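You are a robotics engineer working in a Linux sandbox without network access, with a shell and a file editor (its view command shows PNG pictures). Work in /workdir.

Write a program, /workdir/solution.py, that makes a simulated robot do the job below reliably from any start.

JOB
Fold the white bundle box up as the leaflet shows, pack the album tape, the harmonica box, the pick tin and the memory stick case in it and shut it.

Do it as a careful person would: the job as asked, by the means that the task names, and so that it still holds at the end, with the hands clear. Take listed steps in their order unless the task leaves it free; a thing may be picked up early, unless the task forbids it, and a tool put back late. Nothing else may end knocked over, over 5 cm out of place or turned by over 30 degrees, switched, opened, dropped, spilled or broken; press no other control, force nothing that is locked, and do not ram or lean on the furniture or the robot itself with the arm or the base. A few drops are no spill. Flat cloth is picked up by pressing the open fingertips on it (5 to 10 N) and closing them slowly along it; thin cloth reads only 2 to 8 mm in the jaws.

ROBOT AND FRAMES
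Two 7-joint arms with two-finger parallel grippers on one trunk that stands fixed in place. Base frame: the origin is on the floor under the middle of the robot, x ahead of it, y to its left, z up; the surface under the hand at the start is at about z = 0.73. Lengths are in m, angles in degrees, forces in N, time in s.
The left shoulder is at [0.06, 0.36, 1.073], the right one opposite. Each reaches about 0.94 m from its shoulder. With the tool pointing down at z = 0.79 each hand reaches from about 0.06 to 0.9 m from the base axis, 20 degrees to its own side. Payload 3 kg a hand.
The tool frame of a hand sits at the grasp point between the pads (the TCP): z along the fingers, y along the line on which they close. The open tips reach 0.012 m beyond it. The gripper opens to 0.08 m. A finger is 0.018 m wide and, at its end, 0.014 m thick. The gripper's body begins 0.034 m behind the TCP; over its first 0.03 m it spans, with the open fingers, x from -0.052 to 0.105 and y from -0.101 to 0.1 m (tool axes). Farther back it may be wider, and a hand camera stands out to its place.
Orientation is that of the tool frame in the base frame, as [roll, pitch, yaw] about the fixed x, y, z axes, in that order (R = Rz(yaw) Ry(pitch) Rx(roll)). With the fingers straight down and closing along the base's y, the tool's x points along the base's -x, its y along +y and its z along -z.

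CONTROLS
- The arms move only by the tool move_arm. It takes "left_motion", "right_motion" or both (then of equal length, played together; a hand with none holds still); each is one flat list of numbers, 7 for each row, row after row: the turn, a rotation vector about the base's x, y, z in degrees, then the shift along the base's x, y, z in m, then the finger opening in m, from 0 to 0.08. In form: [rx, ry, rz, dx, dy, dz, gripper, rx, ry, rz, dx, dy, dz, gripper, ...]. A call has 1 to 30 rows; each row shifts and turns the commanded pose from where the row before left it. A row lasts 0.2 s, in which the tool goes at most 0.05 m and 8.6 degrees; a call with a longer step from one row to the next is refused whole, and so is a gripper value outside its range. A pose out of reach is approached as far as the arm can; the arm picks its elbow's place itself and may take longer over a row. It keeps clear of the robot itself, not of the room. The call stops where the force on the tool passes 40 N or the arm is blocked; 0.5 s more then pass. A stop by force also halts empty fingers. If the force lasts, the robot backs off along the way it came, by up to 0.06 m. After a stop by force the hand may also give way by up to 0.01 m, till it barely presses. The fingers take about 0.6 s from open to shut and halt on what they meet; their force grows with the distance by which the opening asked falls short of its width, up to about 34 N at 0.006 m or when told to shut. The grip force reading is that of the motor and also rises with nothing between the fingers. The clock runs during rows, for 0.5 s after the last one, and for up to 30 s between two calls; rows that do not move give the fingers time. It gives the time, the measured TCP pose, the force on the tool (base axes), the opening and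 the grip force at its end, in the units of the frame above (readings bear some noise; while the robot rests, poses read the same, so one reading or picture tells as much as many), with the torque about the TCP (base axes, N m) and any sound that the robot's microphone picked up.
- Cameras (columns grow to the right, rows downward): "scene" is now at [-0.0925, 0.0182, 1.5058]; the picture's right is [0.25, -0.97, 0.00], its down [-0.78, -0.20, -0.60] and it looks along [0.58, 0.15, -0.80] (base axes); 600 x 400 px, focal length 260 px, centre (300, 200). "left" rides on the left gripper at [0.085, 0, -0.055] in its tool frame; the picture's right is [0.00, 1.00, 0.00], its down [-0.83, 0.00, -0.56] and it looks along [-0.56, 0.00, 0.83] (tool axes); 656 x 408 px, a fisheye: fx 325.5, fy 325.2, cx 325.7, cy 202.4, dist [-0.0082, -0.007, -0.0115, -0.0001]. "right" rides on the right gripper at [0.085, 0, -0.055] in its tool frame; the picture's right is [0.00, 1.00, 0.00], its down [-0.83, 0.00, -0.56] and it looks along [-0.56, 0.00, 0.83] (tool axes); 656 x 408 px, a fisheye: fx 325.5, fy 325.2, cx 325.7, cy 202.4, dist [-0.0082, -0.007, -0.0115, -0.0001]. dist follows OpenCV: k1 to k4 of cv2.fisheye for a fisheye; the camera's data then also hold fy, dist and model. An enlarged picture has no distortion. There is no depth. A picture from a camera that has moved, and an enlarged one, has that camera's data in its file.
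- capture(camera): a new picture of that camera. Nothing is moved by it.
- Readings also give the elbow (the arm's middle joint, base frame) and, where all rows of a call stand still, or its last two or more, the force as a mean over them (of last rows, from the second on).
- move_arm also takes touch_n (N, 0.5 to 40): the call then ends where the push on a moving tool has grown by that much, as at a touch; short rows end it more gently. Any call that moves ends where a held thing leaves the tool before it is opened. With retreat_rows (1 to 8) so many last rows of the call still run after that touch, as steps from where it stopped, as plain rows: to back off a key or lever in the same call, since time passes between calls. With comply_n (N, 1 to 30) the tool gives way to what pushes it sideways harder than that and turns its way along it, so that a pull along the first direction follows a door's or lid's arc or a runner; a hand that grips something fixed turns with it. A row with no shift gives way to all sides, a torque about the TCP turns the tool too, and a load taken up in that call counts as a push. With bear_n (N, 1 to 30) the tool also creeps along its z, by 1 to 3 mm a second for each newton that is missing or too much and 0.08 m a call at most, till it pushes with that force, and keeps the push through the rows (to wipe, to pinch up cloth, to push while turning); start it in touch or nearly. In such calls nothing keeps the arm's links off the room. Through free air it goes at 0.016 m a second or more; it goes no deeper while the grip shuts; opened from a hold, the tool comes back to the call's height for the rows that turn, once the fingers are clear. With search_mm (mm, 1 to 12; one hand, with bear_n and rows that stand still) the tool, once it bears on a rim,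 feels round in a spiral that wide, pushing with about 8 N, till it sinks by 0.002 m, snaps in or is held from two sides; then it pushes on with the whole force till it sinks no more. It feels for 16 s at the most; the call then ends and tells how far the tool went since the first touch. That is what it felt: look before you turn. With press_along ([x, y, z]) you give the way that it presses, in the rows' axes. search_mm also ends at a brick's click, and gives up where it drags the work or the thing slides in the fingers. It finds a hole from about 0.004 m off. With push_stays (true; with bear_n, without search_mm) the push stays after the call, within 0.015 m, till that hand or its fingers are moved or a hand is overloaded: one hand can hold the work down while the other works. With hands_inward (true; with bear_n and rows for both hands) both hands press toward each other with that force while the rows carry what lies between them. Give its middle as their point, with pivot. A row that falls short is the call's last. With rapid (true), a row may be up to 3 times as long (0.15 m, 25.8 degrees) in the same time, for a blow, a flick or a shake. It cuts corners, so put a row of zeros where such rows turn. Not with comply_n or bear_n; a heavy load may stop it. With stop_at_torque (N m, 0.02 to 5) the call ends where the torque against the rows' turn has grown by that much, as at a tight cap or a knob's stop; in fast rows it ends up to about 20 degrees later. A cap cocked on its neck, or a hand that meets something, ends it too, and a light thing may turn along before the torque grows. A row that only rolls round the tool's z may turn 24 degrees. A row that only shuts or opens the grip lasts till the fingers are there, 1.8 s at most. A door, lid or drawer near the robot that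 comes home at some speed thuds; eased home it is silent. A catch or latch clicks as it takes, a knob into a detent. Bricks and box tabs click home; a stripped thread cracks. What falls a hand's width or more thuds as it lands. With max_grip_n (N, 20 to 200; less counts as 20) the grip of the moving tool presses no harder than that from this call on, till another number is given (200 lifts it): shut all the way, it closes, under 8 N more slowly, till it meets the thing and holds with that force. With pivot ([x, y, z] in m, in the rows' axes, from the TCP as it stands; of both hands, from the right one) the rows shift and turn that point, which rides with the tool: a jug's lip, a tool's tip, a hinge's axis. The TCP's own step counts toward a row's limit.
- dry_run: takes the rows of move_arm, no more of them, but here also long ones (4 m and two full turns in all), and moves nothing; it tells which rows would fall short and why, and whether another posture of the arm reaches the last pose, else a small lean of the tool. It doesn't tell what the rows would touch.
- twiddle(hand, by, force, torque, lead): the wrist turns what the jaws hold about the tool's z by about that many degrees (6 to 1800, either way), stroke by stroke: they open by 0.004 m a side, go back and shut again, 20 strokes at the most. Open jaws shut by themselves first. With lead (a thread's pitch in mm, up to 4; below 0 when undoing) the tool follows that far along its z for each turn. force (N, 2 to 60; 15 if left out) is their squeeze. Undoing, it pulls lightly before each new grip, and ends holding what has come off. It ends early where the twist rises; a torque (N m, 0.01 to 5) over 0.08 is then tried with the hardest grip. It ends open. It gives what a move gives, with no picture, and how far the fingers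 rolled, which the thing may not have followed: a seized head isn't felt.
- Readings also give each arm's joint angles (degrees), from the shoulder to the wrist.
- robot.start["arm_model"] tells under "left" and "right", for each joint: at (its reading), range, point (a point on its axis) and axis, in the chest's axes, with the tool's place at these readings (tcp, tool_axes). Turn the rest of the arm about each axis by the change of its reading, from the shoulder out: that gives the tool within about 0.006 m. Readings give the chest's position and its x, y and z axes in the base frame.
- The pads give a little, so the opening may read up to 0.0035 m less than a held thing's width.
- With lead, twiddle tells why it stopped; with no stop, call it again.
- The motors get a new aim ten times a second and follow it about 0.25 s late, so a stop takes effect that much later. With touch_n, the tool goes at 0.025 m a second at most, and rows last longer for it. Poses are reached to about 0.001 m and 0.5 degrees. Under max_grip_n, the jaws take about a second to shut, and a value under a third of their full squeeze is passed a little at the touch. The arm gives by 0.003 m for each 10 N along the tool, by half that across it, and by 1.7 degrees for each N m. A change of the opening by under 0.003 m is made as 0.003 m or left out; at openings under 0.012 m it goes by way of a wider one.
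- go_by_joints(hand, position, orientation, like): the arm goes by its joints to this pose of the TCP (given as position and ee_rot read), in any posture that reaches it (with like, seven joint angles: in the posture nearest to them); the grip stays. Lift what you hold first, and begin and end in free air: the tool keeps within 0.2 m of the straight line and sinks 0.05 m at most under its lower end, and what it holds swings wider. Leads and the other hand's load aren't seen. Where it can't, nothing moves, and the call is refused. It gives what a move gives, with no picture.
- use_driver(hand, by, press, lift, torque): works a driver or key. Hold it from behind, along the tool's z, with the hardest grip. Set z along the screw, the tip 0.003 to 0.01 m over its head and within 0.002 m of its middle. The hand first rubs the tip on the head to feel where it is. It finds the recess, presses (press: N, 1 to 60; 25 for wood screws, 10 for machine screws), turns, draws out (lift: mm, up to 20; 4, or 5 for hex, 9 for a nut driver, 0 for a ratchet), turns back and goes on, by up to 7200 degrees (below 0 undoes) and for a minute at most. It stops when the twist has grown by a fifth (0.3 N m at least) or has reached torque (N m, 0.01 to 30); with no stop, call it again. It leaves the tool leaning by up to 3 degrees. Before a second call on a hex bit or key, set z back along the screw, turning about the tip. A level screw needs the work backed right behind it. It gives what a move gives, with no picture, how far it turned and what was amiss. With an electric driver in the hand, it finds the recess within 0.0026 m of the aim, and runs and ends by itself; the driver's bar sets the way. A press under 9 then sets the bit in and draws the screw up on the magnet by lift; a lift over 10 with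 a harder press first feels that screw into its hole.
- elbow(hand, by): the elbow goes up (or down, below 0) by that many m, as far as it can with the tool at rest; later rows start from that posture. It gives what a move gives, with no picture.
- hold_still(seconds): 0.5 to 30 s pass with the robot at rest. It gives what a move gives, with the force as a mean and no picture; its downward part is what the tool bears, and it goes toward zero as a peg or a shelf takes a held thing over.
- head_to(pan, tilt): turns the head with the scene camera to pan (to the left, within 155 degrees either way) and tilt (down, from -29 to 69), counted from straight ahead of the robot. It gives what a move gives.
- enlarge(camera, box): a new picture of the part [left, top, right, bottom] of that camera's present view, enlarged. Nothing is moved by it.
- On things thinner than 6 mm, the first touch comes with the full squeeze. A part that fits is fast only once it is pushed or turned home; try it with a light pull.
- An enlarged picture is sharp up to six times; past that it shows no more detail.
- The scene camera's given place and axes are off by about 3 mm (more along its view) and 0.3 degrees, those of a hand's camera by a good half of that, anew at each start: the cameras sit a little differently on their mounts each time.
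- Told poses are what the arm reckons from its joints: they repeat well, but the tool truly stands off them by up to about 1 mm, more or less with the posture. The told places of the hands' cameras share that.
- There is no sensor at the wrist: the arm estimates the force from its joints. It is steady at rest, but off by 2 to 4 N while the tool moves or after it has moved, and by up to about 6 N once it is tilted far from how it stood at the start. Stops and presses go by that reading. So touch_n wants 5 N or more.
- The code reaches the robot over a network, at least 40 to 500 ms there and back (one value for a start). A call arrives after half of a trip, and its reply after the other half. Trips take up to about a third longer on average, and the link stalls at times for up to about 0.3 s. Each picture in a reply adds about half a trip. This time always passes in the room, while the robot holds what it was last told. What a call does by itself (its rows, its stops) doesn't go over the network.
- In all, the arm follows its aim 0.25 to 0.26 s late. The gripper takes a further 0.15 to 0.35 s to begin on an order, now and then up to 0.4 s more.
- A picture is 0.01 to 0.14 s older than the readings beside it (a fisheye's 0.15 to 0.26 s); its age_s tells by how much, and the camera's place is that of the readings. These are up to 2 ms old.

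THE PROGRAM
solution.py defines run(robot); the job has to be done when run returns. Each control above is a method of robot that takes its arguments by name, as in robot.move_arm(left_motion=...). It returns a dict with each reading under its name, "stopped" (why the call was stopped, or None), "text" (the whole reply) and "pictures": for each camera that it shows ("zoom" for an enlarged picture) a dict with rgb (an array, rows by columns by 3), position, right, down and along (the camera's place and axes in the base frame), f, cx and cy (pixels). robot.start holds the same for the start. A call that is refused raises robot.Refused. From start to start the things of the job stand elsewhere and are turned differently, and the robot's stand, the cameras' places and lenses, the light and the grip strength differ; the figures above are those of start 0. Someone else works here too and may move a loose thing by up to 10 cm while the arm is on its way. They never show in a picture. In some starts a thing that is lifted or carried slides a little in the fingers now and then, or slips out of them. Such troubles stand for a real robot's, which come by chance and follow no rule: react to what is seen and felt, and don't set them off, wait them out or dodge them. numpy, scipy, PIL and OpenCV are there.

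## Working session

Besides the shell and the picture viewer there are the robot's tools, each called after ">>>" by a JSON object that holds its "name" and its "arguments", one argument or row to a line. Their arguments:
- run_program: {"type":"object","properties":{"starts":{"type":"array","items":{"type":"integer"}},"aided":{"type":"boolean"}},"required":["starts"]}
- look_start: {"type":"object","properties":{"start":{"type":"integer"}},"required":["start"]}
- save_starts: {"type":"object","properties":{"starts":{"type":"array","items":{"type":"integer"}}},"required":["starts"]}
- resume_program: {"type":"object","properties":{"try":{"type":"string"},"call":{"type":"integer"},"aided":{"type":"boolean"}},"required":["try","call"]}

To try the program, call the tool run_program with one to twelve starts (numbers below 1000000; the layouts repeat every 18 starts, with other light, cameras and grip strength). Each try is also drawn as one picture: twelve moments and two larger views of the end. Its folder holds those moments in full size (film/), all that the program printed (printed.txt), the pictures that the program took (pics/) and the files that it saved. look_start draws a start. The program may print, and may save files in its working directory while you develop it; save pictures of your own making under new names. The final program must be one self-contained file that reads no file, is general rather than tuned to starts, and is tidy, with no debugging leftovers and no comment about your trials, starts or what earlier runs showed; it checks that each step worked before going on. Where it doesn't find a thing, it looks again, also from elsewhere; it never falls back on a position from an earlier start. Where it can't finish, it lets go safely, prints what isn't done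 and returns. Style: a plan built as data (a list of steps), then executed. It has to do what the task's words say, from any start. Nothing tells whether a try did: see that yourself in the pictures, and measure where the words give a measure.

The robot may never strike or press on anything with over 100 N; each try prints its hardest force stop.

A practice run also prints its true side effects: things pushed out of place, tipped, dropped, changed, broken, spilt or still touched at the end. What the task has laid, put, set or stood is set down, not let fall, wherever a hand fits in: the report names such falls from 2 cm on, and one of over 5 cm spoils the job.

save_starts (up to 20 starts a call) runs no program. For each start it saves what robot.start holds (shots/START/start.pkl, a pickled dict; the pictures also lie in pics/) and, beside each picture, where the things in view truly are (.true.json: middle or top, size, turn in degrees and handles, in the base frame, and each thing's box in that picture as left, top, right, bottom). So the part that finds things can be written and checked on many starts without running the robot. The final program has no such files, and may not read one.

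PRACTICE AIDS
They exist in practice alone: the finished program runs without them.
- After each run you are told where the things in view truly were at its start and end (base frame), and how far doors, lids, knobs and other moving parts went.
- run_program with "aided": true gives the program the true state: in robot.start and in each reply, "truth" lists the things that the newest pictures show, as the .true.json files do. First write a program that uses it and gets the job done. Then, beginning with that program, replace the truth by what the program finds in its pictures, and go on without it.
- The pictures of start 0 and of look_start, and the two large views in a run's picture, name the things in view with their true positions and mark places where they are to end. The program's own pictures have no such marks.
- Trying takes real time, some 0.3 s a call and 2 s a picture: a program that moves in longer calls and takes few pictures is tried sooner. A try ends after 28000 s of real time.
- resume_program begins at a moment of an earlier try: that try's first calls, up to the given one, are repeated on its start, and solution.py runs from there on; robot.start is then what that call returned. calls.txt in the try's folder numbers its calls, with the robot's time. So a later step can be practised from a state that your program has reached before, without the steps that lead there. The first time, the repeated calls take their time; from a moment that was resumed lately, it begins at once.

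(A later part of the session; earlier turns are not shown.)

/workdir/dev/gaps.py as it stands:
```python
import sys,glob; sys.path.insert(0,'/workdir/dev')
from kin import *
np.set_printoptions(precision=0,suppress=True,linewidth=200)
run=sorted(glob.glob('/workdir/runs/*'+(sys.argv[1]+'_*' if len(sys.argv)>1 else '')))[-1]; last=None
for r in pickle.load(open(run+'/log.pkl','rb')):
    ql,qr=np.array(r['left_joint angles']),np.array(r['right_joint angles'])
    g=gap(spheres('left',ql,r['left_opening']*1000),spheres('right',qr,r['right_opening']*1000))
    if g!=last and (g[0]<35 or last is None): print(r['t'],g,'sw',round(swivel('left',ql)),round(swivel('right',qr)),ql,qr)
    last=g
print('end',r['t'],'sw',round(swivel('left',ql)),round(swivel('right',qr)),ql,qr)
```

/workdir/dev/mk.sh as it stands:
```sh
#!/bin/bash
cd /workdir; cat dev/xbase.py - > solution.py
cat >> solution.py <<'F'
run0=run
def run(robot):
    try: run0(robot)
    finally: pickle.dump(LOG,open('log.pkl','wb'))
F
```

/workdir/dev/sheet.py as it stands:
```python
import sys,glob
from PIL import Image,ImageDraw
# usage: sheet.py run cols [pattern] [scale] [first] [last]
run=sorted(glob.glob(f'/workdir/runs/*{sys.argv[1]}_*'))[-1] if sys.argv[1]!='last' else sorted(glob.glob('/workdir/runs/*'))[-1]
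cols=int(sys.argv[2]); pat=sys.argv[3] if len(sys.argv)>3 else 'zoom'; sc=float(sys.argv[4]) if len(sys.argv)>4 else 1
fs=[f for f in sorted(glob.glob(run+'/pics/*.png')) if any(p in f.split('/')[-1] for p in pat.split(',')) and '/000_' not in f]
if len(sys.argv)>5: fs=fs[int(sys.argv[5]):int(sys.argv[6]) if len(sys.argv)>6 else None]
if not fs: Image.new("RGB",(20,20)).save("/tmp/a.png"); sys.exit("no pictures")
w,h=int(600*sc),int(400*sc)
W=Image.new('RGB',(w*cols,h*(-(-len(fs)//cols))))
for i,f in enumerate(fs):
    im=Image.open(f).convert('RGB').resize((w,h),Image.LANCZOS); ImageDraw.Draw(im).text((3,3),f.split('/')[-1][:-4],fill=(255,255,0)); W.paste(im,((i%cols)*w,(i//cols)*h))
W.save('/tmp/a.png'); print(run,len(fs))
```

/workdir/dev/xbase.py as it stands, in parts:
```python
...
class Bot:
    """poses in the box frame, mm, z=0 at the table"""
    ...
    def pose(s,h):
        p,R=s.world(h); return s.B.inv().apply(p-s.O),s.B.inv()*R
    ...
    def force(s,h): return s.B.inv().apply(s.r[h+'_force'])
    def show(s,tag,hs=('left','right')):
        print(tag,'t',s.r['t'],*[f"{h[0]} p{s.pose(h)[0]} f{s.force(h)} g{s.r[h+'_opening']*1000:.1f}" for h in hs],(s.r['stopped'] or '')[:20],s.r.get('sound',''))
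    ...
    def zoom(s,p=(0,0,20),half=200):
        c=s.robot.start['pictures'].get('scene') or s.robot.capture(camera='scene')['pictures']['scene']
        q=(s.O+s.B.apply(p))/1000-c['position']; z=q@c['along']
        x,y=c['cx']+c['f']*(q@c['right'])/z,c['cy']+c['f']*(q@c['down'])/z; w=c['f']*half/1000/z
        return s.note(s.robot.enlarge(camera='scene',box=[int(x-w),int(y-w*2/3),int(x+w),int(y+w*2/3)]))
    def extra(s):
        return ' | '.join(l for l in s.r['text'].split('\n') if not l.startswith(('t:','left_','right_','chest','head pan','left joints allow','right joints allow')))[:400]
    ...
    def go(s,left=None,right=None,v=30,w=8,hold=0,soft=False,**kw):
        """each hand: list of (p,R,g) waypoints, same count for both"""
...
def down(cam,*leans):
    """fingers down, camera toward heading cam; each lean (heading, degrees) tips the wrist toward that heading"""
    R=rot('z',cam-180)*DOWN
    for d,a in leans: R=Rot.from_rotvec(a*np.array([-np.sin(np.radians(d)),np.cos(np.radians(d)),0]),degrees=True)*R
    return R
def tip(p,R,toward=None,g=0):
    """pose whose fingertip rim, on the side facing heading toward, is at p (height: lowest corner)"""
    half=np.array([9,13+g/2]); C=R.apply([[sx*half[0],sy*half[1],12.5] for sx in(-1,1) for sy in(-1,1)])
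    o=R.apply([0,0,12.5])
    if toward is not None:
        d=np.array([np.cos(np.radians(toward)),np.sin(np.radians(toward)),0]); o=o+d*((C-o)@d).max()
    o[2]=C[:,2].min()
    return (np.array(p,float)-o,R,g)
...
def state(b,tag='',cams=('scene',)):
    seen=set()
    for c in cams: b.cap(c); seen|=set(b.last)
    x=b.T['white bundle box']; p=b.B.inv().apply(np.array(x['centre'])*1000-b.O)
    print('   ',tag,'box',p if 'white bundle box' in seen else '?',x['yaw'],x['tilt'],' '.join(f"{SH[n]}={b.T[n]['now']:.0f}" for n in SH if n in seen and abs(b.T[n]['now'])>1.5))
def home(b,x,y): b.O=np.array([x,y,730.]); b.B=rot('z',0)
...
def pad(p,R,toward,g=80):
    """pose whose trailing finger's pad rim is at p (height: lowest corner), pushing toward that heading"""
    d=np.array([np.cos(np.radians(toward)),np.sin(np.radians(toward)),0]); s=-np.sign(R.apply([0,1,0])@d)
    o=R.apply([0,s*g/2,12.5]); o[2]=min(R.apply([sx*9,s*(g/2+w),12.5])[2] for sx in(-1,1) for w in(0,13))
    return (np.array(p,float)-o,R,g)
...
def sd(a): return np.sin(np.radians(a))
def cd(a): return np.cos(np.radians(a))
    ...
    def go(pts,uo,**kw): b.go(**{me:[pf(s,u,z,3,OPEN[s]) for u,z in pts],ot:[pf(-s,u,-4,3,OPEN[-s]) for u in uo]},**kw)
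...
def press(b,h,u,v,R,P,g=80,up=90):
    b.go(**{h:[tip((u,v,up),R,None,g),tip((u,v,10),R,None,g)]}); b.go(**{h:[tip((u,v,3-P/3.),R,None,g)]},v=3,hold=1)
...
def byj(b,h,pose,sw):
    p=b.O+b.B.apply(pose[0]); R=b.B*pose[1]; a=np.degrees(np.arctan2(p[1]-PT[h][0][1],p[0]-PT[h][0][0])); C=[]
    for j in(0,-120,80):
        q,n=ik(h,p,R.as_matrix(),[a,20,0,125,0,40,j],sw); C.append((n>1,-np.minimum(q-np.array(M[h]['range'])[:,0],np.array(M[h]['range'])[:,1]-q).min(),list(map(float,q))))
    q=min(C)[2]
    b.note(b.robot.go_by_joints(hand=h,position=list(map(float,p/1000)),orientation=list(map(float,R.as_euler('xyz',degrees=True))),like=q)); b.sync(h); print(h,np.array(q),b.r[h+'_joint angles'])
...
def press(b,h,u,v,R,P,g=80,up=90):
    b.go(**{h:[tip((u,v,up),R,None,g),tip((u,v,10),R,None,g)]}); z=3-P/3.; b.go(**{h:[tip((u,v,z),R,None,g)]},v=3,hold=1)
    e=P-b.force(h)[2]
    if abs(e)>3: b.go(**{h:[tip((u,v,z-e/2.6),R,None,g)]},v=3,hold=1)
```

>>> {"name": "resume_program", "arguments": {
  "try": "038_start13",
  "call": 69,
  "aided": true
}}

```text
start 13: the program ran to its end; ended at 119 s after 9 calls; force stops 1, the hardest at 40 N; side effects: bundle is still touched; bundle left back ear is still touched; picture: runs/041_start13/film.png
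truly, at the start (base frame, m): white bundle box middle [0.508, 0.153, 0.731], turned 32.0 degrees; album tape middle [0.606, -0.227, 0.773], turned -92.0 degrees; white bundle box inside top [0.507, 0.154, 0.733], turned 32.0 degrees; harmonica box middle [0.516, -0.224, 0.751], turned -92.0 degrees; pick tin middle [0.432, -0.172, 0.748], turned -92.0 degrees; memory stick case middle [0.43, -0.267, 0.747], turned -92.0 degrees; white bundle box right side middle [0.621, 0.222, 0.731], turned to 0.0 degrees (shut 90.0, open 0.0); white bundle box right back ear middle [0.562, 0.317, 0.731], turned to 0.0 degrees (shut 90.0, open 0.0); box leaflet middle [0.804, 0.138, 0.863], turned -90.0 degrees; white bundle box right front ear middle [0.68, 0.127, 0.731], turned to -0.0 degrees (shut 90.0, open 0.0); white bundle box back wall middle [0.449, 0.249, 0.731], turned to -0.0 degrees (shut 90.0, open 0.0); white bundle box front wall middle [0.567, 0.057, 0.731], turned to -0.0 degrees (shut 90.0, open 0.0); white bundle box wall top middle [0.582, 0.033, 0.731], turned to -0.0 degrees (shut 90.0, open 0.0); white bundle box right lid wing middle [0.495, 0.406, 0.731], turned to 0.0 degrees (shut 90.0, open 0.0); bundle goods board middle [0.511, -0.224, 0.742], turned -92.0 degrees; white bundle box inner wall middle [0.597, 0.009, 0.731], turned to -0.0 degrees (shut 90.0, open 0.0)
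truly, at the end (base frame, m): white bundle box middle [0.496, 0.131, 0.731], turned -5.0 degrees; album tape middle [0.606, -0.227, 0.773], turned -92.0 degrees; white bundle box inside top [0.496, 0.133, 0.733], turned -5.0 degrees; harmonica box middle [0.516, -0.224, 0.751], turned -92.0 degrees; pick tin middle [0.432, -0.172, 0.748], turned -92.0 degrees; memory stick case middle [0.43, -0.267, 0.747], turned -92.0 degrees; white bundle box left back ear middle [0.398, 0.253, 0.757], turned to 3.2 degrees (shut 90.0, open 0.0); white bundle box front wall middle [0.486, 0.02, 0.732], turned to 0.3 degrees (shut 90.0, open 0.0); white bundle box left side middle [0.386, 0.141, 0.757], turned to 81.6 degrees (shut 90.0, open 0.0); white bundle box wall top middle [0.483, -0.009, 0.732], turned to -0.0 degrees (shut 90.0, open 0.0); white bundle box left lid wing middle [0.395, 0.364, 0.732], turned to 0.3 degrees (shut 90.0, open 0.0); white bundle box right side middle [0.608, 0.121, 0.757], turned to 77.5 degrees (shut 90.0, open 0.0); white bundle box left front ear middle [0.376, 0.029, 0.757], turned to 0.1 degrees (shut 90.0, open 0.0); white bundle box inner wall middle [0.481, -0.037, 0.732], turned to -0.0 degrees (shut 90.0, open 0.0); white bundle box back wall middle [0.506, 0.243, 0.731], turned to 0.0 degrees (shut 90.0, open 0.0); white bundle box right front ear middle [0.598, 0.009, 0.756], turned to 0.0 degrees (shut 90.0, open 0.0)
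truly, parts that move: white bundle box right side turns from 90 (shut) to 0 (open) degrees: 0 at the start, 0 to 77.7 on the way, 77.5 at the end; white bundle box right back ear turns from 90 (shut) to 0 (open) degrees: 0 at the start, 0 to 0 on the way, 0 at the end; white bundle box right front ear turns from 90 (shut) to 0 (open) degrees: -0 at the start, -0 to -0 on the way, 0 at the end; white bundle box back wall turns from 90 (shut) to 0 (open) degrees: -0 at the start, -0 to -0 on the way, 0 at the end; white bundle box front wall turns from 90 (shut) to 0 (open) degrees: -0 at the start, -0 to 0.3 on the way, 0.3 at the end; white bundle box wall top turns from 90 (shut) to 0 (open) degrees: -0 at the start, -0 to -0 on the way, -0 at the end; white bundle box right lid wing turns from 90 (shut) to 0 (open) degrees: 0 at the start, 0 to 0 on the way, 0 at the end; white bundle box inner wall turns from 90 (shut) to 0 (open) degrees: -0 at the start, -0 to -0 on the way, -0 at the end
left [-68.2  15.7  73.  151.6  -7.7  23.  -78.9] [-68.4, 15.6, 73.2, 151.7, -7.3, 22.9, -79.3]
right [ 15.7  23.5  25.8 126.7  -1.7  24.2 -49.6] [16.5, 23.4, 25.0, 126.8, -1.1, 24.2, -50.0]
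hold t 114.8 l p[ -0.4 132.5 134.5] f[ 3.   1.8 -0.9] g80.0 r p[  0.6 -41.8  15.1] f[-6.7 -6.3 23.3] g80.0  
STOP stopped in row 6 (left hand): the force on the tool passed its limit at 40 N (the readings
stop t 118.8 l p[-116.8  121.8   43.2] f[1.7 0.4 0.7] g43.0 r p[  1.2 -41.7  15.6] f[-2.  -0.6  4.2] g80.0 stopped in row 6 (le 
  ANG stop [0.496, 0.131, 0.731] -5.0 0 {'lbe': 11.4, 'ls': 91.1, 'rs': 77.5}
```

```bash
cd /workdir; python3 dev/gaps.py; python3 dev/sheet.py last 3 left,right,zoom 0.8
```

```text
100.0 (66, 'fore', 'l7') sw -6 3 [ 31.  30. -12. 112.  11.  42.  12.] [ 70.  26.  -8. 121.   0.  32.  63.]
end 118.8 sw 14 -12 [-41.  20.  44. 165. -16.   6. -72.] [ 28.  44.  17. 113.  -9.  17. -41.]no pictures
```

```bash
cd /workdir; cat >> dev/xbase.py <<'E'
def earp(s,e,ph,z=17,off=0,r=44,lean=12):
    k=np.clip((ph-70)/40,0,1); out=np.interp(ph,[60,120],[5,-5]); g=np.interp(ph,[60,120],[36,14])
    R=down(180-90*e,(90*e,lean),(90-90*s,out))
    u=108-r*sd(ph)+(1.5+off)*cd(ph)-13*k; v=83.3+r*cd(ph)+(1.5+off)*sd(ph)
    y=np.sign(R.apply([0,1,0])[0])*s; x=-1
    o=R.apply([x*9,y*g/2,12.5]); o[2]=R.apply([0,y*(g/2+6),12.5])[2]
    return (np.array([s*u,e*v,z])-o,R,g)
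def ear(b,h,s,e,top=145,hold=5):
    E=lambda *a,**k: earp(s,e,*a,**k)
    b.go(**{h:[E(0,85,17),E(0,17,17)]})
    b.go(**{h:[E(ph) for ph in (0,20,40)]},v=7); b.show('ear',(h,)); state(b,'',(h,))
    b.go(**{h:[E(ph) for ph in (60,80,100,120,top)]},v=8,hold=hold); b.show('ear',(h,)); state(b,'',(h,))
    b.go(**{h:[E(120),E(100),E(80),E(75,30,6),E(75,85,12)]},v=20); state(b,'rel',(h,))
E
dev/mk.sh <<'E'
def run(robot):
    b=Bot(robot); home(b,483,140.5); b.g={'left':60,'right':60}
    HL=down(90,(90,12)); HR=down(270,(270,12))
    b.go(left=[tip((60,170,140),down(180),None,80)],right=[tip((-60,-120,140),down(180),None,80)])
    byj(b,'left',tip((0,130,120),HL,None,80),15); byj(b,'right',tip((0,-100,120),HR,None,80),-10)
    press(b,'right',0,-50,HR,22); b.show('hold')
    ear(b,'left',-1,1,145,5); ear(b,'left',1,1,145,15)
    b.go(left=[tip((0,130,120),HL,None,80)],right=[tip((0,-50,90),HR,None,80),tip((0,-130,90),HR)])
    press(b,'left',0,45,HL,22); b.show('hold')
    ear(b,'right',1,-1,155,5); ear(b,'right',-1,-1,150,5)
    state(b,'end',('left','right','scene'))
    b.zoom((0,0,20),200)
E
```

```text
(no output)
```

>>> {"name": "resume_program", "arguments": {
  "try": "038_start13",
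  "call": 69,
  "aided": true
}}

```text
start 13: the program ran to its end; ended at 173 s after 41 calls; force stops 0; side effects: bundle is still touched; picture: runs/042_start13/film.png
truly, at the start (base frame, m): white bundle box middle [0.508, 0.153, 0.731], turned 32.0 degrees; album tape middle [0.606, -0.227, 0.773], turned -92.0 degrees; white bundle box inside top [0.507, 0.154, 0.733], turned 32.0 degrees; harmonica box middle [0.516, -0.224, 0.751], turned -92.0 degrees; pick tin middle [0.432, -0.172, 0.748], turned -92.0 degrees; memory stick case middle [0.43, -0.267, 0.747], turned -92.0 degrees; white bundle box right side middle [0.621, 0.222, 0.731], turned to 0.0 degrees (shut 90.0, open 0.0); white bundle box right back ear middle [0.562, 0.317, 0.731], turned to 0.0 degrees (shut 90.0, open 0.0); box leaflet middle [0.804, 0.138, 0.863], turned -90.0 degrees; white bundle box right front ear middle [0.68, 0.127, 0.731], turned to -0.0 degrees (shut 90.0, open 0.0); white bundle box back wall middle [0.449, 0.249, 0.731], turned to -0.0 degrees (shut 90.0, open 0.0); white bundle box front wall middle [0.567, 0.057, 0.731], turned to -0.0 degrees (shut 90.0, open 0.0); white bundle box wall top middle [0.582, 0.033, 0.731], turned to -0.0 degrees (shut 90.0, open 0.0); white bundle box right lid wing middle [0.495, 0.406, 0.731], turned to 0.0 degrees (shut 90.0, open 0.0); bundle goods board middle [0.511, -0.224, 0.742], turned -92.0 degrees; white bundle box inner wall middle [0.597, 0.009, 0.731], turned to -0.0 degrees (shut 90.0, open 0.0)
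truly, at the end (base frame, m): white bundle box middle [0.484, 0.141, 0.731], turned 0.0 degrees; album tape middle [0.606, -0.227, 0.773], turned -92.0 degrees; white bundle box inside top [0.484, 0.143, 0.733], turned 0.0 degrees; harmonica box middle [0.516, -0.224, 0.751], turned -92.0 degrees; pick tin middle [0.432, -0.172, 0.748], turned -92.0 degrees; memory stick case middle [0.43, -0.267, 0.747], turned -92.0 degrees; white bundle box back wall middle [0.484, 0.253, 0.731], turned to 0.1 degrees (shut 90.0, open 0.0); white bundle box left front ear middle [0.396, 0.053, 0.765], turned to 81.0 degrees (shut 90.0, open 0.0); white bundle box right back ear middle [0.573, 0.229, 0.765], turned to 80.7 degrees (shut 90.0, open 0.0); white bundle box left back ear middle [0.395, 0.231, 0.765], turned to 76.4 degrees (shut 90.0, open 0.0); white bundle box front wall middle [0.484, 0.029, 0.732], turned to 0.1 degrees (shut 90.0, open 0.0); white bundle box wall top middle [0.484, 0.0, 0.732], turned to -0.0 degrees (shut 90.0, open 0.0); white bundle box inner wall middle [0.484, -0.028, 0.732], turned to -0.0 degrees (shut 90.0, open 0.0); white bundle box right side middle [0.599, 0.141, 0.756], turned to 70.0 degrees (shut 90.0, open 0.0); white bundle box left side middle [0.369, 0.141, 0.756], turned to 70.3 degrees (shut 90.0, open 0.0); white bundle box right front ear middle [0.572, 0.053, 0.765], turned to 80.4 degrees (shut 90.0, open 0.0)
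truly, parts that move: white bundle box right side turns from 90 (shut) to 0 (open) degrees: 0 at the start, 0 to 82 on the way, 70 at the end; white bundle box right back ear turns from 90 (shut) to 0 (open) degrees: 0 at the start, 0 to 142.5 on the way, 80.7 at the end; white bundle box right front ear turns from 90 (shut) to 0 (open) degrees: -0 at the start, -0 to 148.6 on the way, 80.4 at the end; white bundle box back wall turns from 90 (shut) to 0 (open) degrees: -0 at the start, -0 to 0.1 on the way, 0.1 at the end; white bundle box front wall turns from 90 (shut) to 0 (open) degrees: -0 at the start, -0 to 0.1 on the way, 0.1 at the end; white bundle box wall top turns from 90 (shut) to 0 (open) degrees: -0 at the start, -0 to -0 on the way, -0 at the end; white bundle box right lid wing turns from 90 (shut) to 0 (open) degrees: 0 at the start, 0 to 0 on the way, 0 at the end; white bundle box inner wall turns from 90 (shut) to 0 (open) degrees: -0 at the start, -0 to -0 on the way, -0 at the end
left [-68.2  15.7  73.  151.6  -7.7  23.  -78.9] [-68.5, 15.8, 73.2, 151.7, -8.0, 22.9, -78.9]
right [ 15.7  23.5  25.8 126.7  -1.7  24.2 -49.6] [16.6, 23.5, 25.0, 126.5, -1.0, 24.7, -49.9]
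hold t 114.2 l p[ -0.5 132.5 134.1] f[ 2.2  1.4 -1.1] g80.0 r p[ -0.4 -52.   15.2] f[-4.4 -5.5 20.3] g80.0  
ear t 119.0 l p[-64.3 129.8  31.7] f[0.7 2.4 0.8] g36.1  
     box [0.  0.5 1. ] 0.0 0 ls=81 rs=78 lbe=40
ear t 123.3 l p[-60.3  59.6  28.4] f[ 1.1  2.  -0.3] g13.8  
     box [0.  0.5 1. ] 0.0 0 ls=71 rs=78 lbe=142
    rel box [0.  0.5 1. ] 0.0 0 ls=71 rs=78 lbe=76
ear t 131.4 l p[ 64.1 129.8  31.3] f[ 3.1  3.2 -0.4] g36.1  
     box [1.  0.5 1. ] 0.0 0 ls=71 rs=81 rbe=41
ear t 137.7 l p[60.6 59.6 28.5] f[2.5 3.  1.6] g14.0  
     box [1.  0.5 1. ] 0.0 0 ls=71 rs=72 lbe=76 rbe=142
    rel box [1.  0.5 1. ] 0.0 0 ls=71 rs=72 rbe=81
hold t 146.9 l p[ 0.2 47.7 16.5] f[-4.   2.2 19.2] g79.8 r p[  -0.8 -132.6  104.2] f[ 0.9 -0.7  0.7] g0.0  
ear t 151.7 r p[  63.5 -129.2   31.3] f[ 0.6 -1.9  1.7] g36.1  
     box [1.  0.5 1. ] 0.0 0 ls=71 rs=82 rfe=43 lbe=76 rbe=81
ear t 156.2 r p[ 66.  -55.8  28.3] f[-0.9 -0.5  0.2] g14.0  
     box [1.  0.5 1. ] 0.0 0 ls=71 rs=70 rfe=149 lbe=76 rbe=81
    rel box [1.  0.5 1. ] 0.0 0 ls=71 rs=70 rfe=80 lbe=76 rbe=81
ear t 164.2 r p[ -65.2 -129.8   31.1] f[-2.9 -1.6  0.9] g36.6  
     box [1.  0.5 1. ] 0.0 0 ls=80 rs=70 lfe=38 rfe=80 lbe=76 rbe=81
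ear t 168.5 r p[-64.5 -57.4  28.1] f[ 1.8 -1.6  0.3] g14.0  
     box [1.  0.5 1. ] 0.0 0 ls=70 rs=70 lfe=150 rfe=80 lbe=76 rbe=81
    rel box [1.  0.5 1. ] 0.0 0 ls=70 rs=70 lfe=81 rfe=80 lbe=76 rbe=81
    end box [1.  0.5 1. ] 0.0 0 ls=70 rs=70 lfe=81 rfe=80 lbe=76 rbe=81
```

```bash
cd /workdir; python3 dev/gaps.py; python3 dev/sheet.py last 4 left,right,zoom 0.65
```

```text
100.0 (66, 'fore', 'l7') sw -6 3 [ 31.  30. -12. 112.  11.  42.  12.] [ 70.  26.  -8. 121.   0.  32.  63.]
156.2 (32, 'box', 'box') sw 13 -10 [-10.  31.  24. 144. -11.   5. -67.] [ 27.  45.  14. 108. -10.  17. -45.]
168.5 (34, 'box', 'box') sw 13 -15 [-10.  31.  24. 144. -11.   5. -67.] [ 24.  38.  24. 124.  -9.  15. -39.]
end 171.2 sw 13 -9 [-10.  31.  24. 144. -11.   5. -67.] [ 18.  22.  24. 138.  -7.  12. -44.]
/workdir/runs/042_start13 15
```

```bash
cd /workdir; tail -1 runs/042_start13/calls.txt; cat >> dev/xbase.py <<'E'
def fp(v,z,t=3,g=45,u=0): return pad((u,-v,z),down(180,(270,t)),90,g)
E
dev/mk.sh <<'E'
def run(robot):
    b=Bot(robot); home(b,484,141); b.g={'left':80,'right':36}
    HL=down(90,(90,12))
    b.go(left=[tip((0,45,-8),HL,None,80)],right=[((0,-170,130),None,45)],v=30)
    byj(b,'right',fp(203,100),-10)
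    b.go(right=[fp(203,10)]); b.go(right=[fp(200,-1.5)],v=3); b.go(right=[fp(184.5,-1.5)],v=2,hold=1); b.show('clamp')
    for v,z in((182,12),(179,22),(175,32),(169,40),(163,46)):
        b.go(right=[fp(v,z)],v=2,hold=1); b.show(f'{v},{z}'); state(b,'',('right',))
    b.zoom((0,-100,20),150)
    b.go(right=[fp(190,30),fp(203,20)],v=5); state(b,'rel',('right','scene'))
E
```

```text
110 172.8 s enlarge
```

>>> {"name": "resume_program", "arguments": {
  "try": "042_start13",
  "call": 110,
  "aided": true
}}

```text
start 13: the program ran to its end; ended at 175 s after 2 calls; force stops 1, the hardest at 42 N; side effects: bundle is still touched; picture: runs/043_start13/film.png
truly, at the start (base frame, m): white bundle box middle [0.508, 0.153, 0.731], turned 32.0 degrees; album tape middle [0.606, -0.227, 0.773], turned -92.0 degrees; white bundle box inside top [0.507, 0.154, 0.733], turned 32.0 degrees; harmonica box middle [0.516, -0.224, 0.751], turned -92.0 degrees; pick tin middle [0.432, -0.172, 0.748], turned -92.0 degrees; memory stick case middle [0.43, -0.267, 0.747], turned -92.0 degrees; white bundle box right side middle [0.621, 0.222, 0.731], turned to 0.0 degrees (shut 90.0, open 0.0); white bundle box right back ear middle [0.562, 0.317, 0.731], turned to 0.0 degrees (shut 90.0, open 0.0); box leaflet middle [0.804, 0.138, 0.863], turned -90.0 degrees; white bundle box right front ear middle [0.68, 0.127, 0.731], turned to -0.0 degrees (shut 90.0, open 0.0); white bundle box back wall middle [0.449, 0.249, 0.731], turned to -0.0 degrees (shut 90.0, open 0.0); white bundle box front wall middle [0.567, 0.057, 0.731], turned to -0.0 degrees (shut 90.0, open 0.0); white bundle box wall top middle [0.582, 0.033, 0.731], turned to -0.0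 degrees (shut 90.0, open 0.0); white bundle box right lid wing middle [0.495, 0.406, 0.731], turned to 0.0 degrees (shut 90.0, open 0.0); bundle goods board middle [0.511, -0.224, 0.742], turned -92.0 degrees; white bundle box inner wall middle [0.597, 0.009, 0.731], turned to -0.0 degrees (shut 90.0, open 0.0)
truly, at the end (base frame, m): white bundle box middle [0.484, 0.141, 0.731], turned 0.0 degrees; album tape middle [0.606, -0.227, 0.773], turned -92.0 degrees; white bundle box inside top [0.484, 0.143, 0.733], turned 0.0 degrees; harmonica box middle [0.516, -0.224, 0.751], turned -92.0 degrees; pick tin middle [0.432, -0.172, 0.748], turned -92.0 degrees; memory stick case middle [0.43, -0.267, 0.747], turned -92.0 degrees; white bundle box back wall middle [0.484, 0.254, 0.731], turned to 0.0 degrees (shut 90.0, open 0.0); white bundle box right back ear middle [0.572, 0.23, 0.765], turned to 80.7 degrees (shut 90.0, open 0.0); white bundle box left back ear middle [0.395, 0.231, 0.765], turned to 76.4 degrees (shut 90.0, open 0.0); white bundle box wall top middle [0.484, 0.0, 0.732], turned to -0.0 degrees (shut 90.0, open 0.0); white bundle box inner wall middle [0.484, -0.028, 0.732], turned to -0.0 degrees (shut 90.0, open 0.0); white bundle box left front ear middle [0.396, 0.053, 0.765], turned to 80.9 degrees (shut 90.0, open 0.0); white bundle box right side middle [0.599, 0.142, 0.756], turned to 70.0 degrees (shut 90.0, open 0.0); white bundle box front wall middle [0.484, 0.029, 0.732], turned to 0.1 degrees (shut 90.0, open 0.0); white bundle box left side middle [0.369, 0.141, 0.756], turned to 70.3 degrees (shut 90.0, open 0.0); white bundle box right front ear middle [0.572, 0.054, 0.765], turned to 80.4 degrees (shut 90.0, open 0.0)
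truly, parts that move: white bundle box right side turns from 90 (shut) to 0 (open) degrees: 0 at the start, 0 to 82 on the way, 70 at the end; white bundle box right back ear turns from 90 (shut) to 0 (open) degrees: 0 at the start, 0 to 142.5 on the way, 80.7 at the end; white bundle box right front ear turns from 90 (shut) to 0 (open) degrees: -0 at the start, -0 to 148.6 on the way, 80.4 at the end; white bundle box back wall turns from 90 (shut) to 0 (open) degrees: -0 at the start, -0 to 0.1 on the way, 0 at the end; white bundle box front wall turns from 90 (shut) to 0 (open) degrees: -0 at the start, -0 to 0.1 on the way, 0.1 at the end; white bundle box wall top turns from 90 (shut) to 0 (open) degrees: -0 at the start, -0 to -0 on the way, -0 at the end; white bundle box right lid wing turns from 90 (shut) to 0 (open) degrees: 0 at the start, 0 to 0 on the way, 0 at the end; white bundle box inner wall turns from 90 (shut) to 0 (open) degrees: -0 at the start, -0 to -0 on the way, -0 at the end
STOP stopped in row 3 (left hand): the force on the tool passed its limit at 42 N (the readings
stop t 174.3 l p[ 1.  47.1 17. ] f[4.8 2.2 6. ] g79.8 r p[ -19.9 -151.7  117.3] f[ 0.7 -3.2  0.1] g45.1 stopped in row 3 (le 
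  ANG stop [0.484, 0.141, 0.731] 0.0 0 {'rbe': 80.7, 'lbe': 76.4, 'lfe': 80.9, 'rs': 70.0, 'ls': 70.3, 'rfe': 80.4}
```

```bash
cd /workdir; cat >> dev/xbase.py <<'E'
def assume(b,h,pose): b.cmd[h]=(b.O+b.B.apply(pose[0]),b.B*pose[1]); b.g[h]=pose[2]
E
dev/mk.sh <<'E'
def run(robot):
    b=Bot(robot); home(b,483,140.5); b.g={'left':80,'right':36}
    HL=down(90,(90,12)); assume(b,'left',tip((0,45,-4.3),HL,None,80)); home(b,484,141)
    b.go(left=[tip((-1,44.5,-7),HL,None,80)],right=[((0,-170,130),None,45)],v=30)
    byj(b,'right',fp(203,100),-10)
    b.go(right=[fp(203,10)]); b.go(right=[fp(200,-1.5)],v=3); b.go(right=[fp(184.5,-1.5)],v=2,hold=1); b.show('clamp')
    for v,z in((182,12),(179,22),(175,32),(169,40),(163,46)):
        b.go(right=[fp(v,z)],v=2,hold=1); b.show(f'{v},{z}'); state(b,'',('right',))
    b.zoom((0,-100,20),150)
    b.go(right=[fp(190,30),fp(203,20)],v=5); state(b,'rel',('right','scene'))
E
```

```text
(no output)
```

>>> {"name": "resume_program", "arguments": {
  "try": "042_start13",
  "call": 110,
  "aided": true
}}

```text
start 13: the program ran to its end; ended at 200 s after 20 calls; force stops 0; side effects: bundle is still touched; picture: runs/044_start13/film.png
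truly, at the start (base frame, m): white bundle box middle [0.508, 0.153, 0.731], turned 32.0 degrees; album tape middle [0.606, -0.227, 0.773], turned -92.0 degrees; white bundle box inside top [0.507, 0.154, 0.733], turned 32.0 degrees; harmonica box middle [0.516, -0.224, 0.751], turned -92.0 degrees; pick tin middle [0.432, -0.172, 0.748], turned -92.0 degrees; memory stick case middle [0.43, -0.267, 0.747], turned -92.0 degrees; white bundle box right side middle [0.621, 0.222, 0.731], turned to 0.0 degrees (shut 90.0, open 0.0); white bundle box right back ear middle [0.562, 0.317, 0.731], turned to 0.0 degrees (shut 90.0, open 0.0); box leaflet middle [0.804, 0.138, 0.863], turned -90.0 degrees; white bundle box right front ear middle [0.68, 0.127, 0.731], turned to -0.0 degrees (shut 90.0, open 0.0); white bundle box back wall middle [0.449, 0.249, 0.731], turned to -0.0 degrees (shut 90.0, open 0.0); white bundle box front wall middle [0.567, 0.057, 0.731], turned to -0.0 degrees (shut 90.0, open 0.0); white bundle box wall top middle [0.582, 0.033, 0.731], turned to -0.0 degrees (shut 90.0, open 0.0); white bundle box right lid wing middle [0.495, 0.406, 0.731], turned to 0.0 degrees (shut 90.0, open 0.0); bundle goods board middle [0.511, -0.224, 0.742], turned -92.0 degrees; white bundle box inner wall middle [0.597, 0.009, 0.731], turned to -0.0 degrees (shut 90.0, open 0.0)
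truly, at the end (base frame, m): white bundle box middle [0.485, 0.144, 0.731], turned 0.0 degrees; album tape middle [0.606, -0.227, 0.773], turned -92.0 degrees; white bundle box inside top [0.485, 0.145, 0.733], turned 0.0 degrees; harmonica box middle [0.516, -0.224, 0.751], turned -92.0 degrees; pick tin middle [0.432, -0.172, 0.748], turned -92.0 degrees; memory stick case middle [0.43, -0.267, 0.747], turned -92.0 degrees; white bundle box inner wall middle [0.486, -0.026, 0.734], turned to -1.6 degrees (shut 90.0, open 0.0); white bundle box wall top middle [0.486, 0.003, 0.732], turned to 5.1 degrees (shut 90.0, open 0.0); white bundle box back wall middle [0.485, 0.256, 0.731], turned to 0.2 degrees (shut 90.0, open 0.0); white bundle box front wall middle [0.486, 0.031, 0.732], turned to 0.5 degrees (shut 90.0, open 0.0); white bundle box right back ear middle [0.574, 0.232, 0.765], turned to 80.6 degrees (shut 90.0, open 0.0); white bundle box left back ear middle [0.396, 0.233, 0.765], turned to 76.4 degrees (shut 90.0, open 0.0); white bundle box right side middle [0.601, 0.144, 0.756], turned to 70.0 degrees (shut 90.0, open 0.0); white bundle box left side middle [0.37, 0.143, 0.756], turned to 70.3 degrees (shut 90.0, open 0.0); white bundle box left front ear middle [0.398, 0.056, 0.765], turned to 80.9 degrees (shut 90.0, open 0.0); white bundle box right front ear middle [0.574, 0.056, 0.765], turned to 80.4 degrees (shut 90.0, open 0.0)
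truly, parts that move: white bundle box right side turns from 90 (shut) to 0 (open) degrees: 0 at the start, 0 to 70 on the way, 70 at the end; white bundle box right back ear turns from 90 (shut) to 0 (open) degrees: 0 at the start, 0 to 80.7 on the way, 80.6 at the end; white bundle box right front ear turns from 90 (shut) to 0 (open) degrees: -0 at the start, -0 to 80.4 on the way, 80.4 at the end; white bundle box back wall turns from 90 (shut) to 0 (open) degrees: -0 at the start, -0 to 0.2 on the way, 0.2 at the end; white bundle box front wall turns from 90 (shut) to 0 (open) degrees: -0 at the start, -0 to 2.3 on the way, 0.5 at the end; white bundle box wall top turns from 90 (shut) to 0 (open) degrees: -0 at the start, -0.2 to 20.1 on the way, 5.1 at the end; white bundle box right lid wing turns from 90 (shut) to 0 (open) degrees: 0 at the start, 0 to 0 on the way, 0 at the end; white bundle box inner wall turns from 90 (shut) to 0 (open) degrees: -0 at the start, -1.6 to 14.9 on the way, -1.6 at the end
right [  6.8  21.5  28.2 132.1 -16.1  28.   47.3] [6.5, 21.5, 28.5, 132.2, -16.2, 28.0, 47.4]
clamp t 183.4 l p[ 0.6 49.1 16.4] f[-1.   8.4 23. ] g80.0 r p[   2.2 -169.7   12.9] f[ -1.4 -17.1   6. ] g46.7  
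182,12 t 185.7 l p[ 0.9 50.3 16.2] f[-1.6 11.7 23.3] g80.0 r p[   2.  -167.4   24.4] f[ -0.2 -16.8   1.3] g47.1  
     box [1. 3. 1.] 0.0 0 ls=70 rs=70 lfe=81 rfe=80 lbe=76 rbe=81 fw=2 wt=4 iw=4
179,22 t 188.2 l p[ 1.  50.6 16.2] f[-1.5 12.5 23.2] g80.0 r p[   2.  -163.7   36.2] f[  0.6 -15.8   2. ] g46.9  
     box [1. 4. 1.] 0.0 0 ls=70 rs=70 lfe=81 rfe=80 lbe=76 rbe=81 wt=12 iw=12
175,32 t 190.6 l p[ 1.  50.7 16.2] f[-1.3 12.4 23.2] g80.0 r p[   2.  -158.1   46.6] f[  0.3 -14.3   3.2] g46.7  
     box [1. 4. 1.] 0.0 0 ls=70 rs=70 lfe=81 rfe=80 lbe=76 rbe=81 fw=2 wt=20 iw=15
169,40 t 192.9 l p[ 1.  50.5 16.2] f[-1.3 11.6 23.4] g80.0 r p[   0.4 -147.    54.2] f[0.7 0.9 0.6] g45.1  
     box [1. 3. 1.] 0.0 0 ls=70 rs=70 lfe=81 rfe=80 lbe=76 rbe=81 wt=5 iw=-2
163,46 t 195.2 l p[ 1.1 50.2 16.2] f[-1.  10.8 23.1] g80.0 r p[   0.5 -140.4   60.3] f[-0.2 -1.   1.1] g45.1  
     box [1. 3. 1.] 0.0 0 ls=70 rs=70 lfe=81 rfe=80 lbe=76 rbe=81 wt=5 iw=-2
    rel box [1. 3. 1.] 0.0 0 ls=70 rs=70 lfe=81 rfe=80 lbe=76 rbe=81 wt=5 iw=-2
```

```bash
cd /workdir; dev/mk.sh <<'E'
def run(robot):
    b=Bot(robot); home(b,483,140.5); b.g={'left':80,'right':36}
    HL=down(90,(90,12)); assume(b,'left',tip((0,45,-4.3),HL,None,80)); home(b,484,141)
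    b.go(left=[tip((-1,43,-8),HL,None,80)],right=[((0,-170,130),None,45)],v=30)
    byj(b,'right',fp(203,100),-10)
    b.go(right=[fp(203,10)]); b.go(right=[fp(200,-1.5)],v=3); a=9
    for be in (0,12,24,34,44,52):
        p=2.5*min(1,be/15); v=137.4+7.1*cd(be/2)+(48.7-a)*cd(be)-p*sd(be); z=7.1*sd(be/2)+(48.7-a)*sd(be)+p*cd(be)-1.5*(be==0)
        b.go(right=[fp(v,z)],v=2,hold=1); f=b.force('right'); A=-f[1]*cd(be)+f[2]*sd(be); a+=(19-A)/1.6
        b.show(f'{be} {v:.1f},{z:.1f} A{A:.1f}'); state(b,'',('right',))
    b.robot.hold_still(seconds=1.5)
    b.go(right=[fp(180,36),fp(195,25),fp(203,20)],v=5); state(b,'rel',('right',))
E
```

```text
(no output)
```

>>> {"name": "resume_program", "arguments": {
  "try": "042_start13",
  "call": 110,
  "aided": true
}}

```text
start 13: the program ran to its end; ended at 200 s after 19 calls; force stops 0; side effects: bundle is still touched; picture: runs/045_start13/film.png
truly, at the start (base frame, m): white bundle box middle [0.508, 0.153, 0.731], turned 32.0 degrees; album tape middle [0.606, -0.227, 0.773], turned -92.0 degrees; white bundle box inside top [0.507, 0.154, 0.733], turned 32.0 degrees; harmonica box middle [0.516, -0.224, 0.751], turned -92.0 degrees; pick tin middle [0.432, -0.172, 0.748], turned -92.0 degrees; memory stick case middle [0.43, -0.267, 0.747], turned -92.0 degrees; white bundle box right side middle [0.621, 0.222, 0.731], turned to 0.0 degrees (shut 90.0, open 0.0); white bundle box right back ear middle [0.562, 0.317, 0.731], turned to 0.0 degrees (shut 90.0, open 0.0); box leaflet middle [0.804, 0.138, 0.863], turned -90.0 degrees; white bundle box right front ear middle [0.68, 0.127, 0.731], turned to -0.0 degrees (shut 90.0, open 0.0); white bundle box back wall middle [0.449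, 0.249, 0.731], turned to -0.0 degrees (shut 90.0, open 0.0); white bundle box front wall middle [0.567, 0.057, 0.731], turned to -0.0 degrees (shut 90.0, open 0.0); white bundle box wall top middle [0.582, 0.033, 0.731], turned to -0.0 degrees (shut 90.0, open 0.0); white bundle box right lid wing middle [0.495, 0.406, 0.731], turned to 0.0 degrees (shut 90.0, open 0.0); bundle goods board middle [0.511, -0.224, 0.742], turned -92.0 degrees; white bundle box inner wall middle [0.597, 0.009, 0.731], turned to -0.0 degrees (shut 90.0, open 0.0)
truly, at the end (base frame, m): white bundle box middle [0.486, 0.143, 0.731], turned 0.0 degrees; album tape middle [0.606, -0.227, 0.773], turned -92.0 degrees; white bundle box inside top [0.486, 0.145, 0.733], turned 0.0 degrees; harmonica box middle [0.516, -0.224, 0.751], turned -92.0 degrees; pick tin middle [0.432, -0.172, 0.748], turned -92.0 degrees; memory stick case middle [0.43, -0.267, 0.747], turned -92.0 degrees; white bundle box inner wall middle [0.486, -0.024, 0.741], turned to 20.0 degrees (shut 90.0, open 0.0); white bundle box wall top middle [0.486, 0.002, 0.732], turned to 2.3 degrees (shut 90.0, open 0.0); white bundle box back wall middle [0.485, 0.255, 0.731], turned to 0.2 degrees (shut 90.0, open 0.0); white bundle box front wall middle [0.486, 0.031, 0.732], turned to -0.0 degrees (shut 90.0, open 0.0); white bundle box right back ear middle [0.574, 0.231, 0.765], turned to 80.6 degrees (shut 90.0, open 0.0); white bundle box left back ear middle [0.396, 0.233, 0.765], turned to 76.4 degrees (shut 90.0, open 0.0); white bundle box right side middle [0.601, 0.144, 0.756], turned to 70.0 degrees (shut 90.0, open 0.0); white bundle box left side middle [0.37, 0.143, 0.756], turned to 70.3 degrees (shut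 90.0, open 0.0); white bundle box left front ear middle [0.398, 0.055, 0.765], turned to 80.9 degrees (shut 90.0, open 0.0); white bundle box right front ear middle [0.574, 0.055, 0.765], turned to 80.4 degrees (shut 90.0, open 0.0)
truly, parts that move: white bundle box right side turns from 90 (shut) to 0 (open) degrees: 0 at the start, 0 to 70 on the way, 70 at the end; white bundle box right back ear turns from 90 (shut) to 0 (open) degrees: 0 at the start, 0 to 80.7 on the way, 80.6 at the end; white bundle box right front ear turns from 90 (shut) to 0 (open) degrees: -0 at the start, -0 to 80.4 on the way, 80.4 at the end; white bundle box back wall turns from 90 (shut) to 0 (open) degrees: -0 at the start, -0 to 0.2 on the way, 0.2 at the end; white bundle box front wall turns from 90 (shut) to 0 (open) degrees: -0 at the start, -0.2 to 1.8 on the way, -0 at the end; white bundle box wall top turns from 90 (shut) to 0 (open) degrees: -0 at the start, -0.1 to 15.3 on the way, 2.3 at the end; white bundle box right lid wing turns from 90 (shut) to 0 (open) degrees: 0 at the start, 0 to 0 on the way, 0 at the end; white bundle box inner wall turns from 90 (shut) to 0 (open) degrees: -0 at the start, -0 to 44.1 on the way, 20 at the end
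right [  6.8  21.5  28.2 132.1 -16.1  28.   47.3] [7.3, 21.5, 27.7, 132.1, -15.6, 27.9, 47.0]
0 184.2,-1.5 A19.3 t 183.2 l p[ 0.7 48.6 16.3] f[-3.8 10.3 28.3] g80.0 r p[   0.9 -169.6   12.9] f[  0.1 -19.3   3.6] g47.4  
     box [1. 1. 1.] 0.0 0 ls=70 rs=70 lfe=81 rfe=80 lbe=76 rbe=81
12 183.1,11.0 A17.9 t 185.9 l p[ 1.  49.3 16.1] f[-3.5 12.  28.1] g80.0 r p[   1.  -168.2   24.9] f[  0.7 -18.1   1.1] g47.1  
     box [1. 2. 1.] 0.0 0 ls=70 rs=70 lfe=81 rfe=80 lbe=76 rbe=81 fw=2 wt=5 iw=4
24 179.2,19.7 A20.0 t 188.2 l p[ 1.1 49.6 16.1] f[-3.  12.8 27.9] g80.0 r p[   1.4 -164.4   34.1] f[ -0.8 -20.3   3.7] g47.6  
     box [1. 2. 1.] 0.0 0 ls=70 rs=70 lfe=81 rfe=80 lbe=76 rbe=81 wt=12 iw=12
34 175.9,26.4 A19.4 t 190.2 l p[ 1.2 49.7 16.1] f[-2.7 13.  27.7] g80.0 r p[   1.4 -159.9   42.3] f[ -1.4 -19.4   5.9] g47.4  
     box [1. 3. 1.] 0.0 0 ls=70 rs=70 lfe=81 rfe=80 lbe=76 rbe=81 wt=15 iw=20
44 171.1,32.3 A17.8 t 192.3 l p[ 1.2 49.8 16.1] f[-2.6 13.  27.7] g80.0 r p[   1.4 -154.1   49.3] f[ -0.7 -16.5   8.6] g46.9  
     box [1. 3. 1.] 0.0 0 ls=70 rs=70 lfe=81 rfe=80 lbe=76 rbe=81 wt=15 iw=30
52 166.1,35.7 A18.8 t 194.4 l p[ 1.3 49.8 16.1] f[-2.3 12.9 27.4] g80.0 r p[   1.5 -147.6   54.8] f[ -1.7 -14.1  12.8] g46.7  
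     box [1. 3. 1.] 0.0 0 ls=70 rs=70 lfe=81 rfe=80 lbe=76 rbe=81 wt=14 iw=42
    rel box [2. 2. 1.] 0.0 0 ls=70 rs=70 lfe=81 rfe=80 lbe=76 rbe=81 wt=2 iw=20
```

```bash
cd /workdir; tail -1 runs/045_start13/calls.txt; cat >> dev/xbase.py <<'E'
def lead(v,z,g,t,corner=13,u=0):
    """leading finger of the right hand; corner 13: its outer corner, 0: its pad corner"""
    R=down(180,(270,t)); return (np.array([u,v,z])-R.apply([0,g/2+corner,12.5]),R,g)
E
dev/mk.sh <<'E'
def run(robot):
    b=Bot(robot); home(b,484,141); b.g={'left':80,'right':45}
    HL=down(90,(90,12)); assume(b,'left',tip((-1,43,-8),HL,None,80)); home(b,485.5,143)
    b.go(left=[tip((0,43,6),HL,None,80),tip((0,43,85),HL,None,80)],right=[lead(-200,75,45,8,0),lead(-202,75,0,8)])
    press(b,'left',0,120,HL,22); b.show('hold')
    b.go(right=[lead(-202,15,0,8),lead(-196,6,0,8)],v=10)
    for a in((22,30,45),(60,75),(90,)):
        b.go(right=[lead(-86.5-102*cd(x)-(x>80)*2,1.5+102*sd(x)-13,0 if x<50 else 45,min(15,x/4+2)) for x in a],v=8,hold=1); b.show(f'{a}'); state(b,'',('right',))
    for w in(lead(-68,89,45,15),lead(-50,82,45,15),lead(-41.4,69.5,45,15),lead(-47,53,45,15,0),lead(-48,33,42,12,0),lead(-61,19.5,28,6,0),lead(-75,18,13,0,0),lead(-80,18,6,0,0)):
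        b.go(right=[w],v=6,hold=1); b.show(f'{w[0]}'); state(b,'',('right','left')); print(b.extra())
    b.zoom((0,-80,20),150)
E
```

```text
129 199.7 s capture
```

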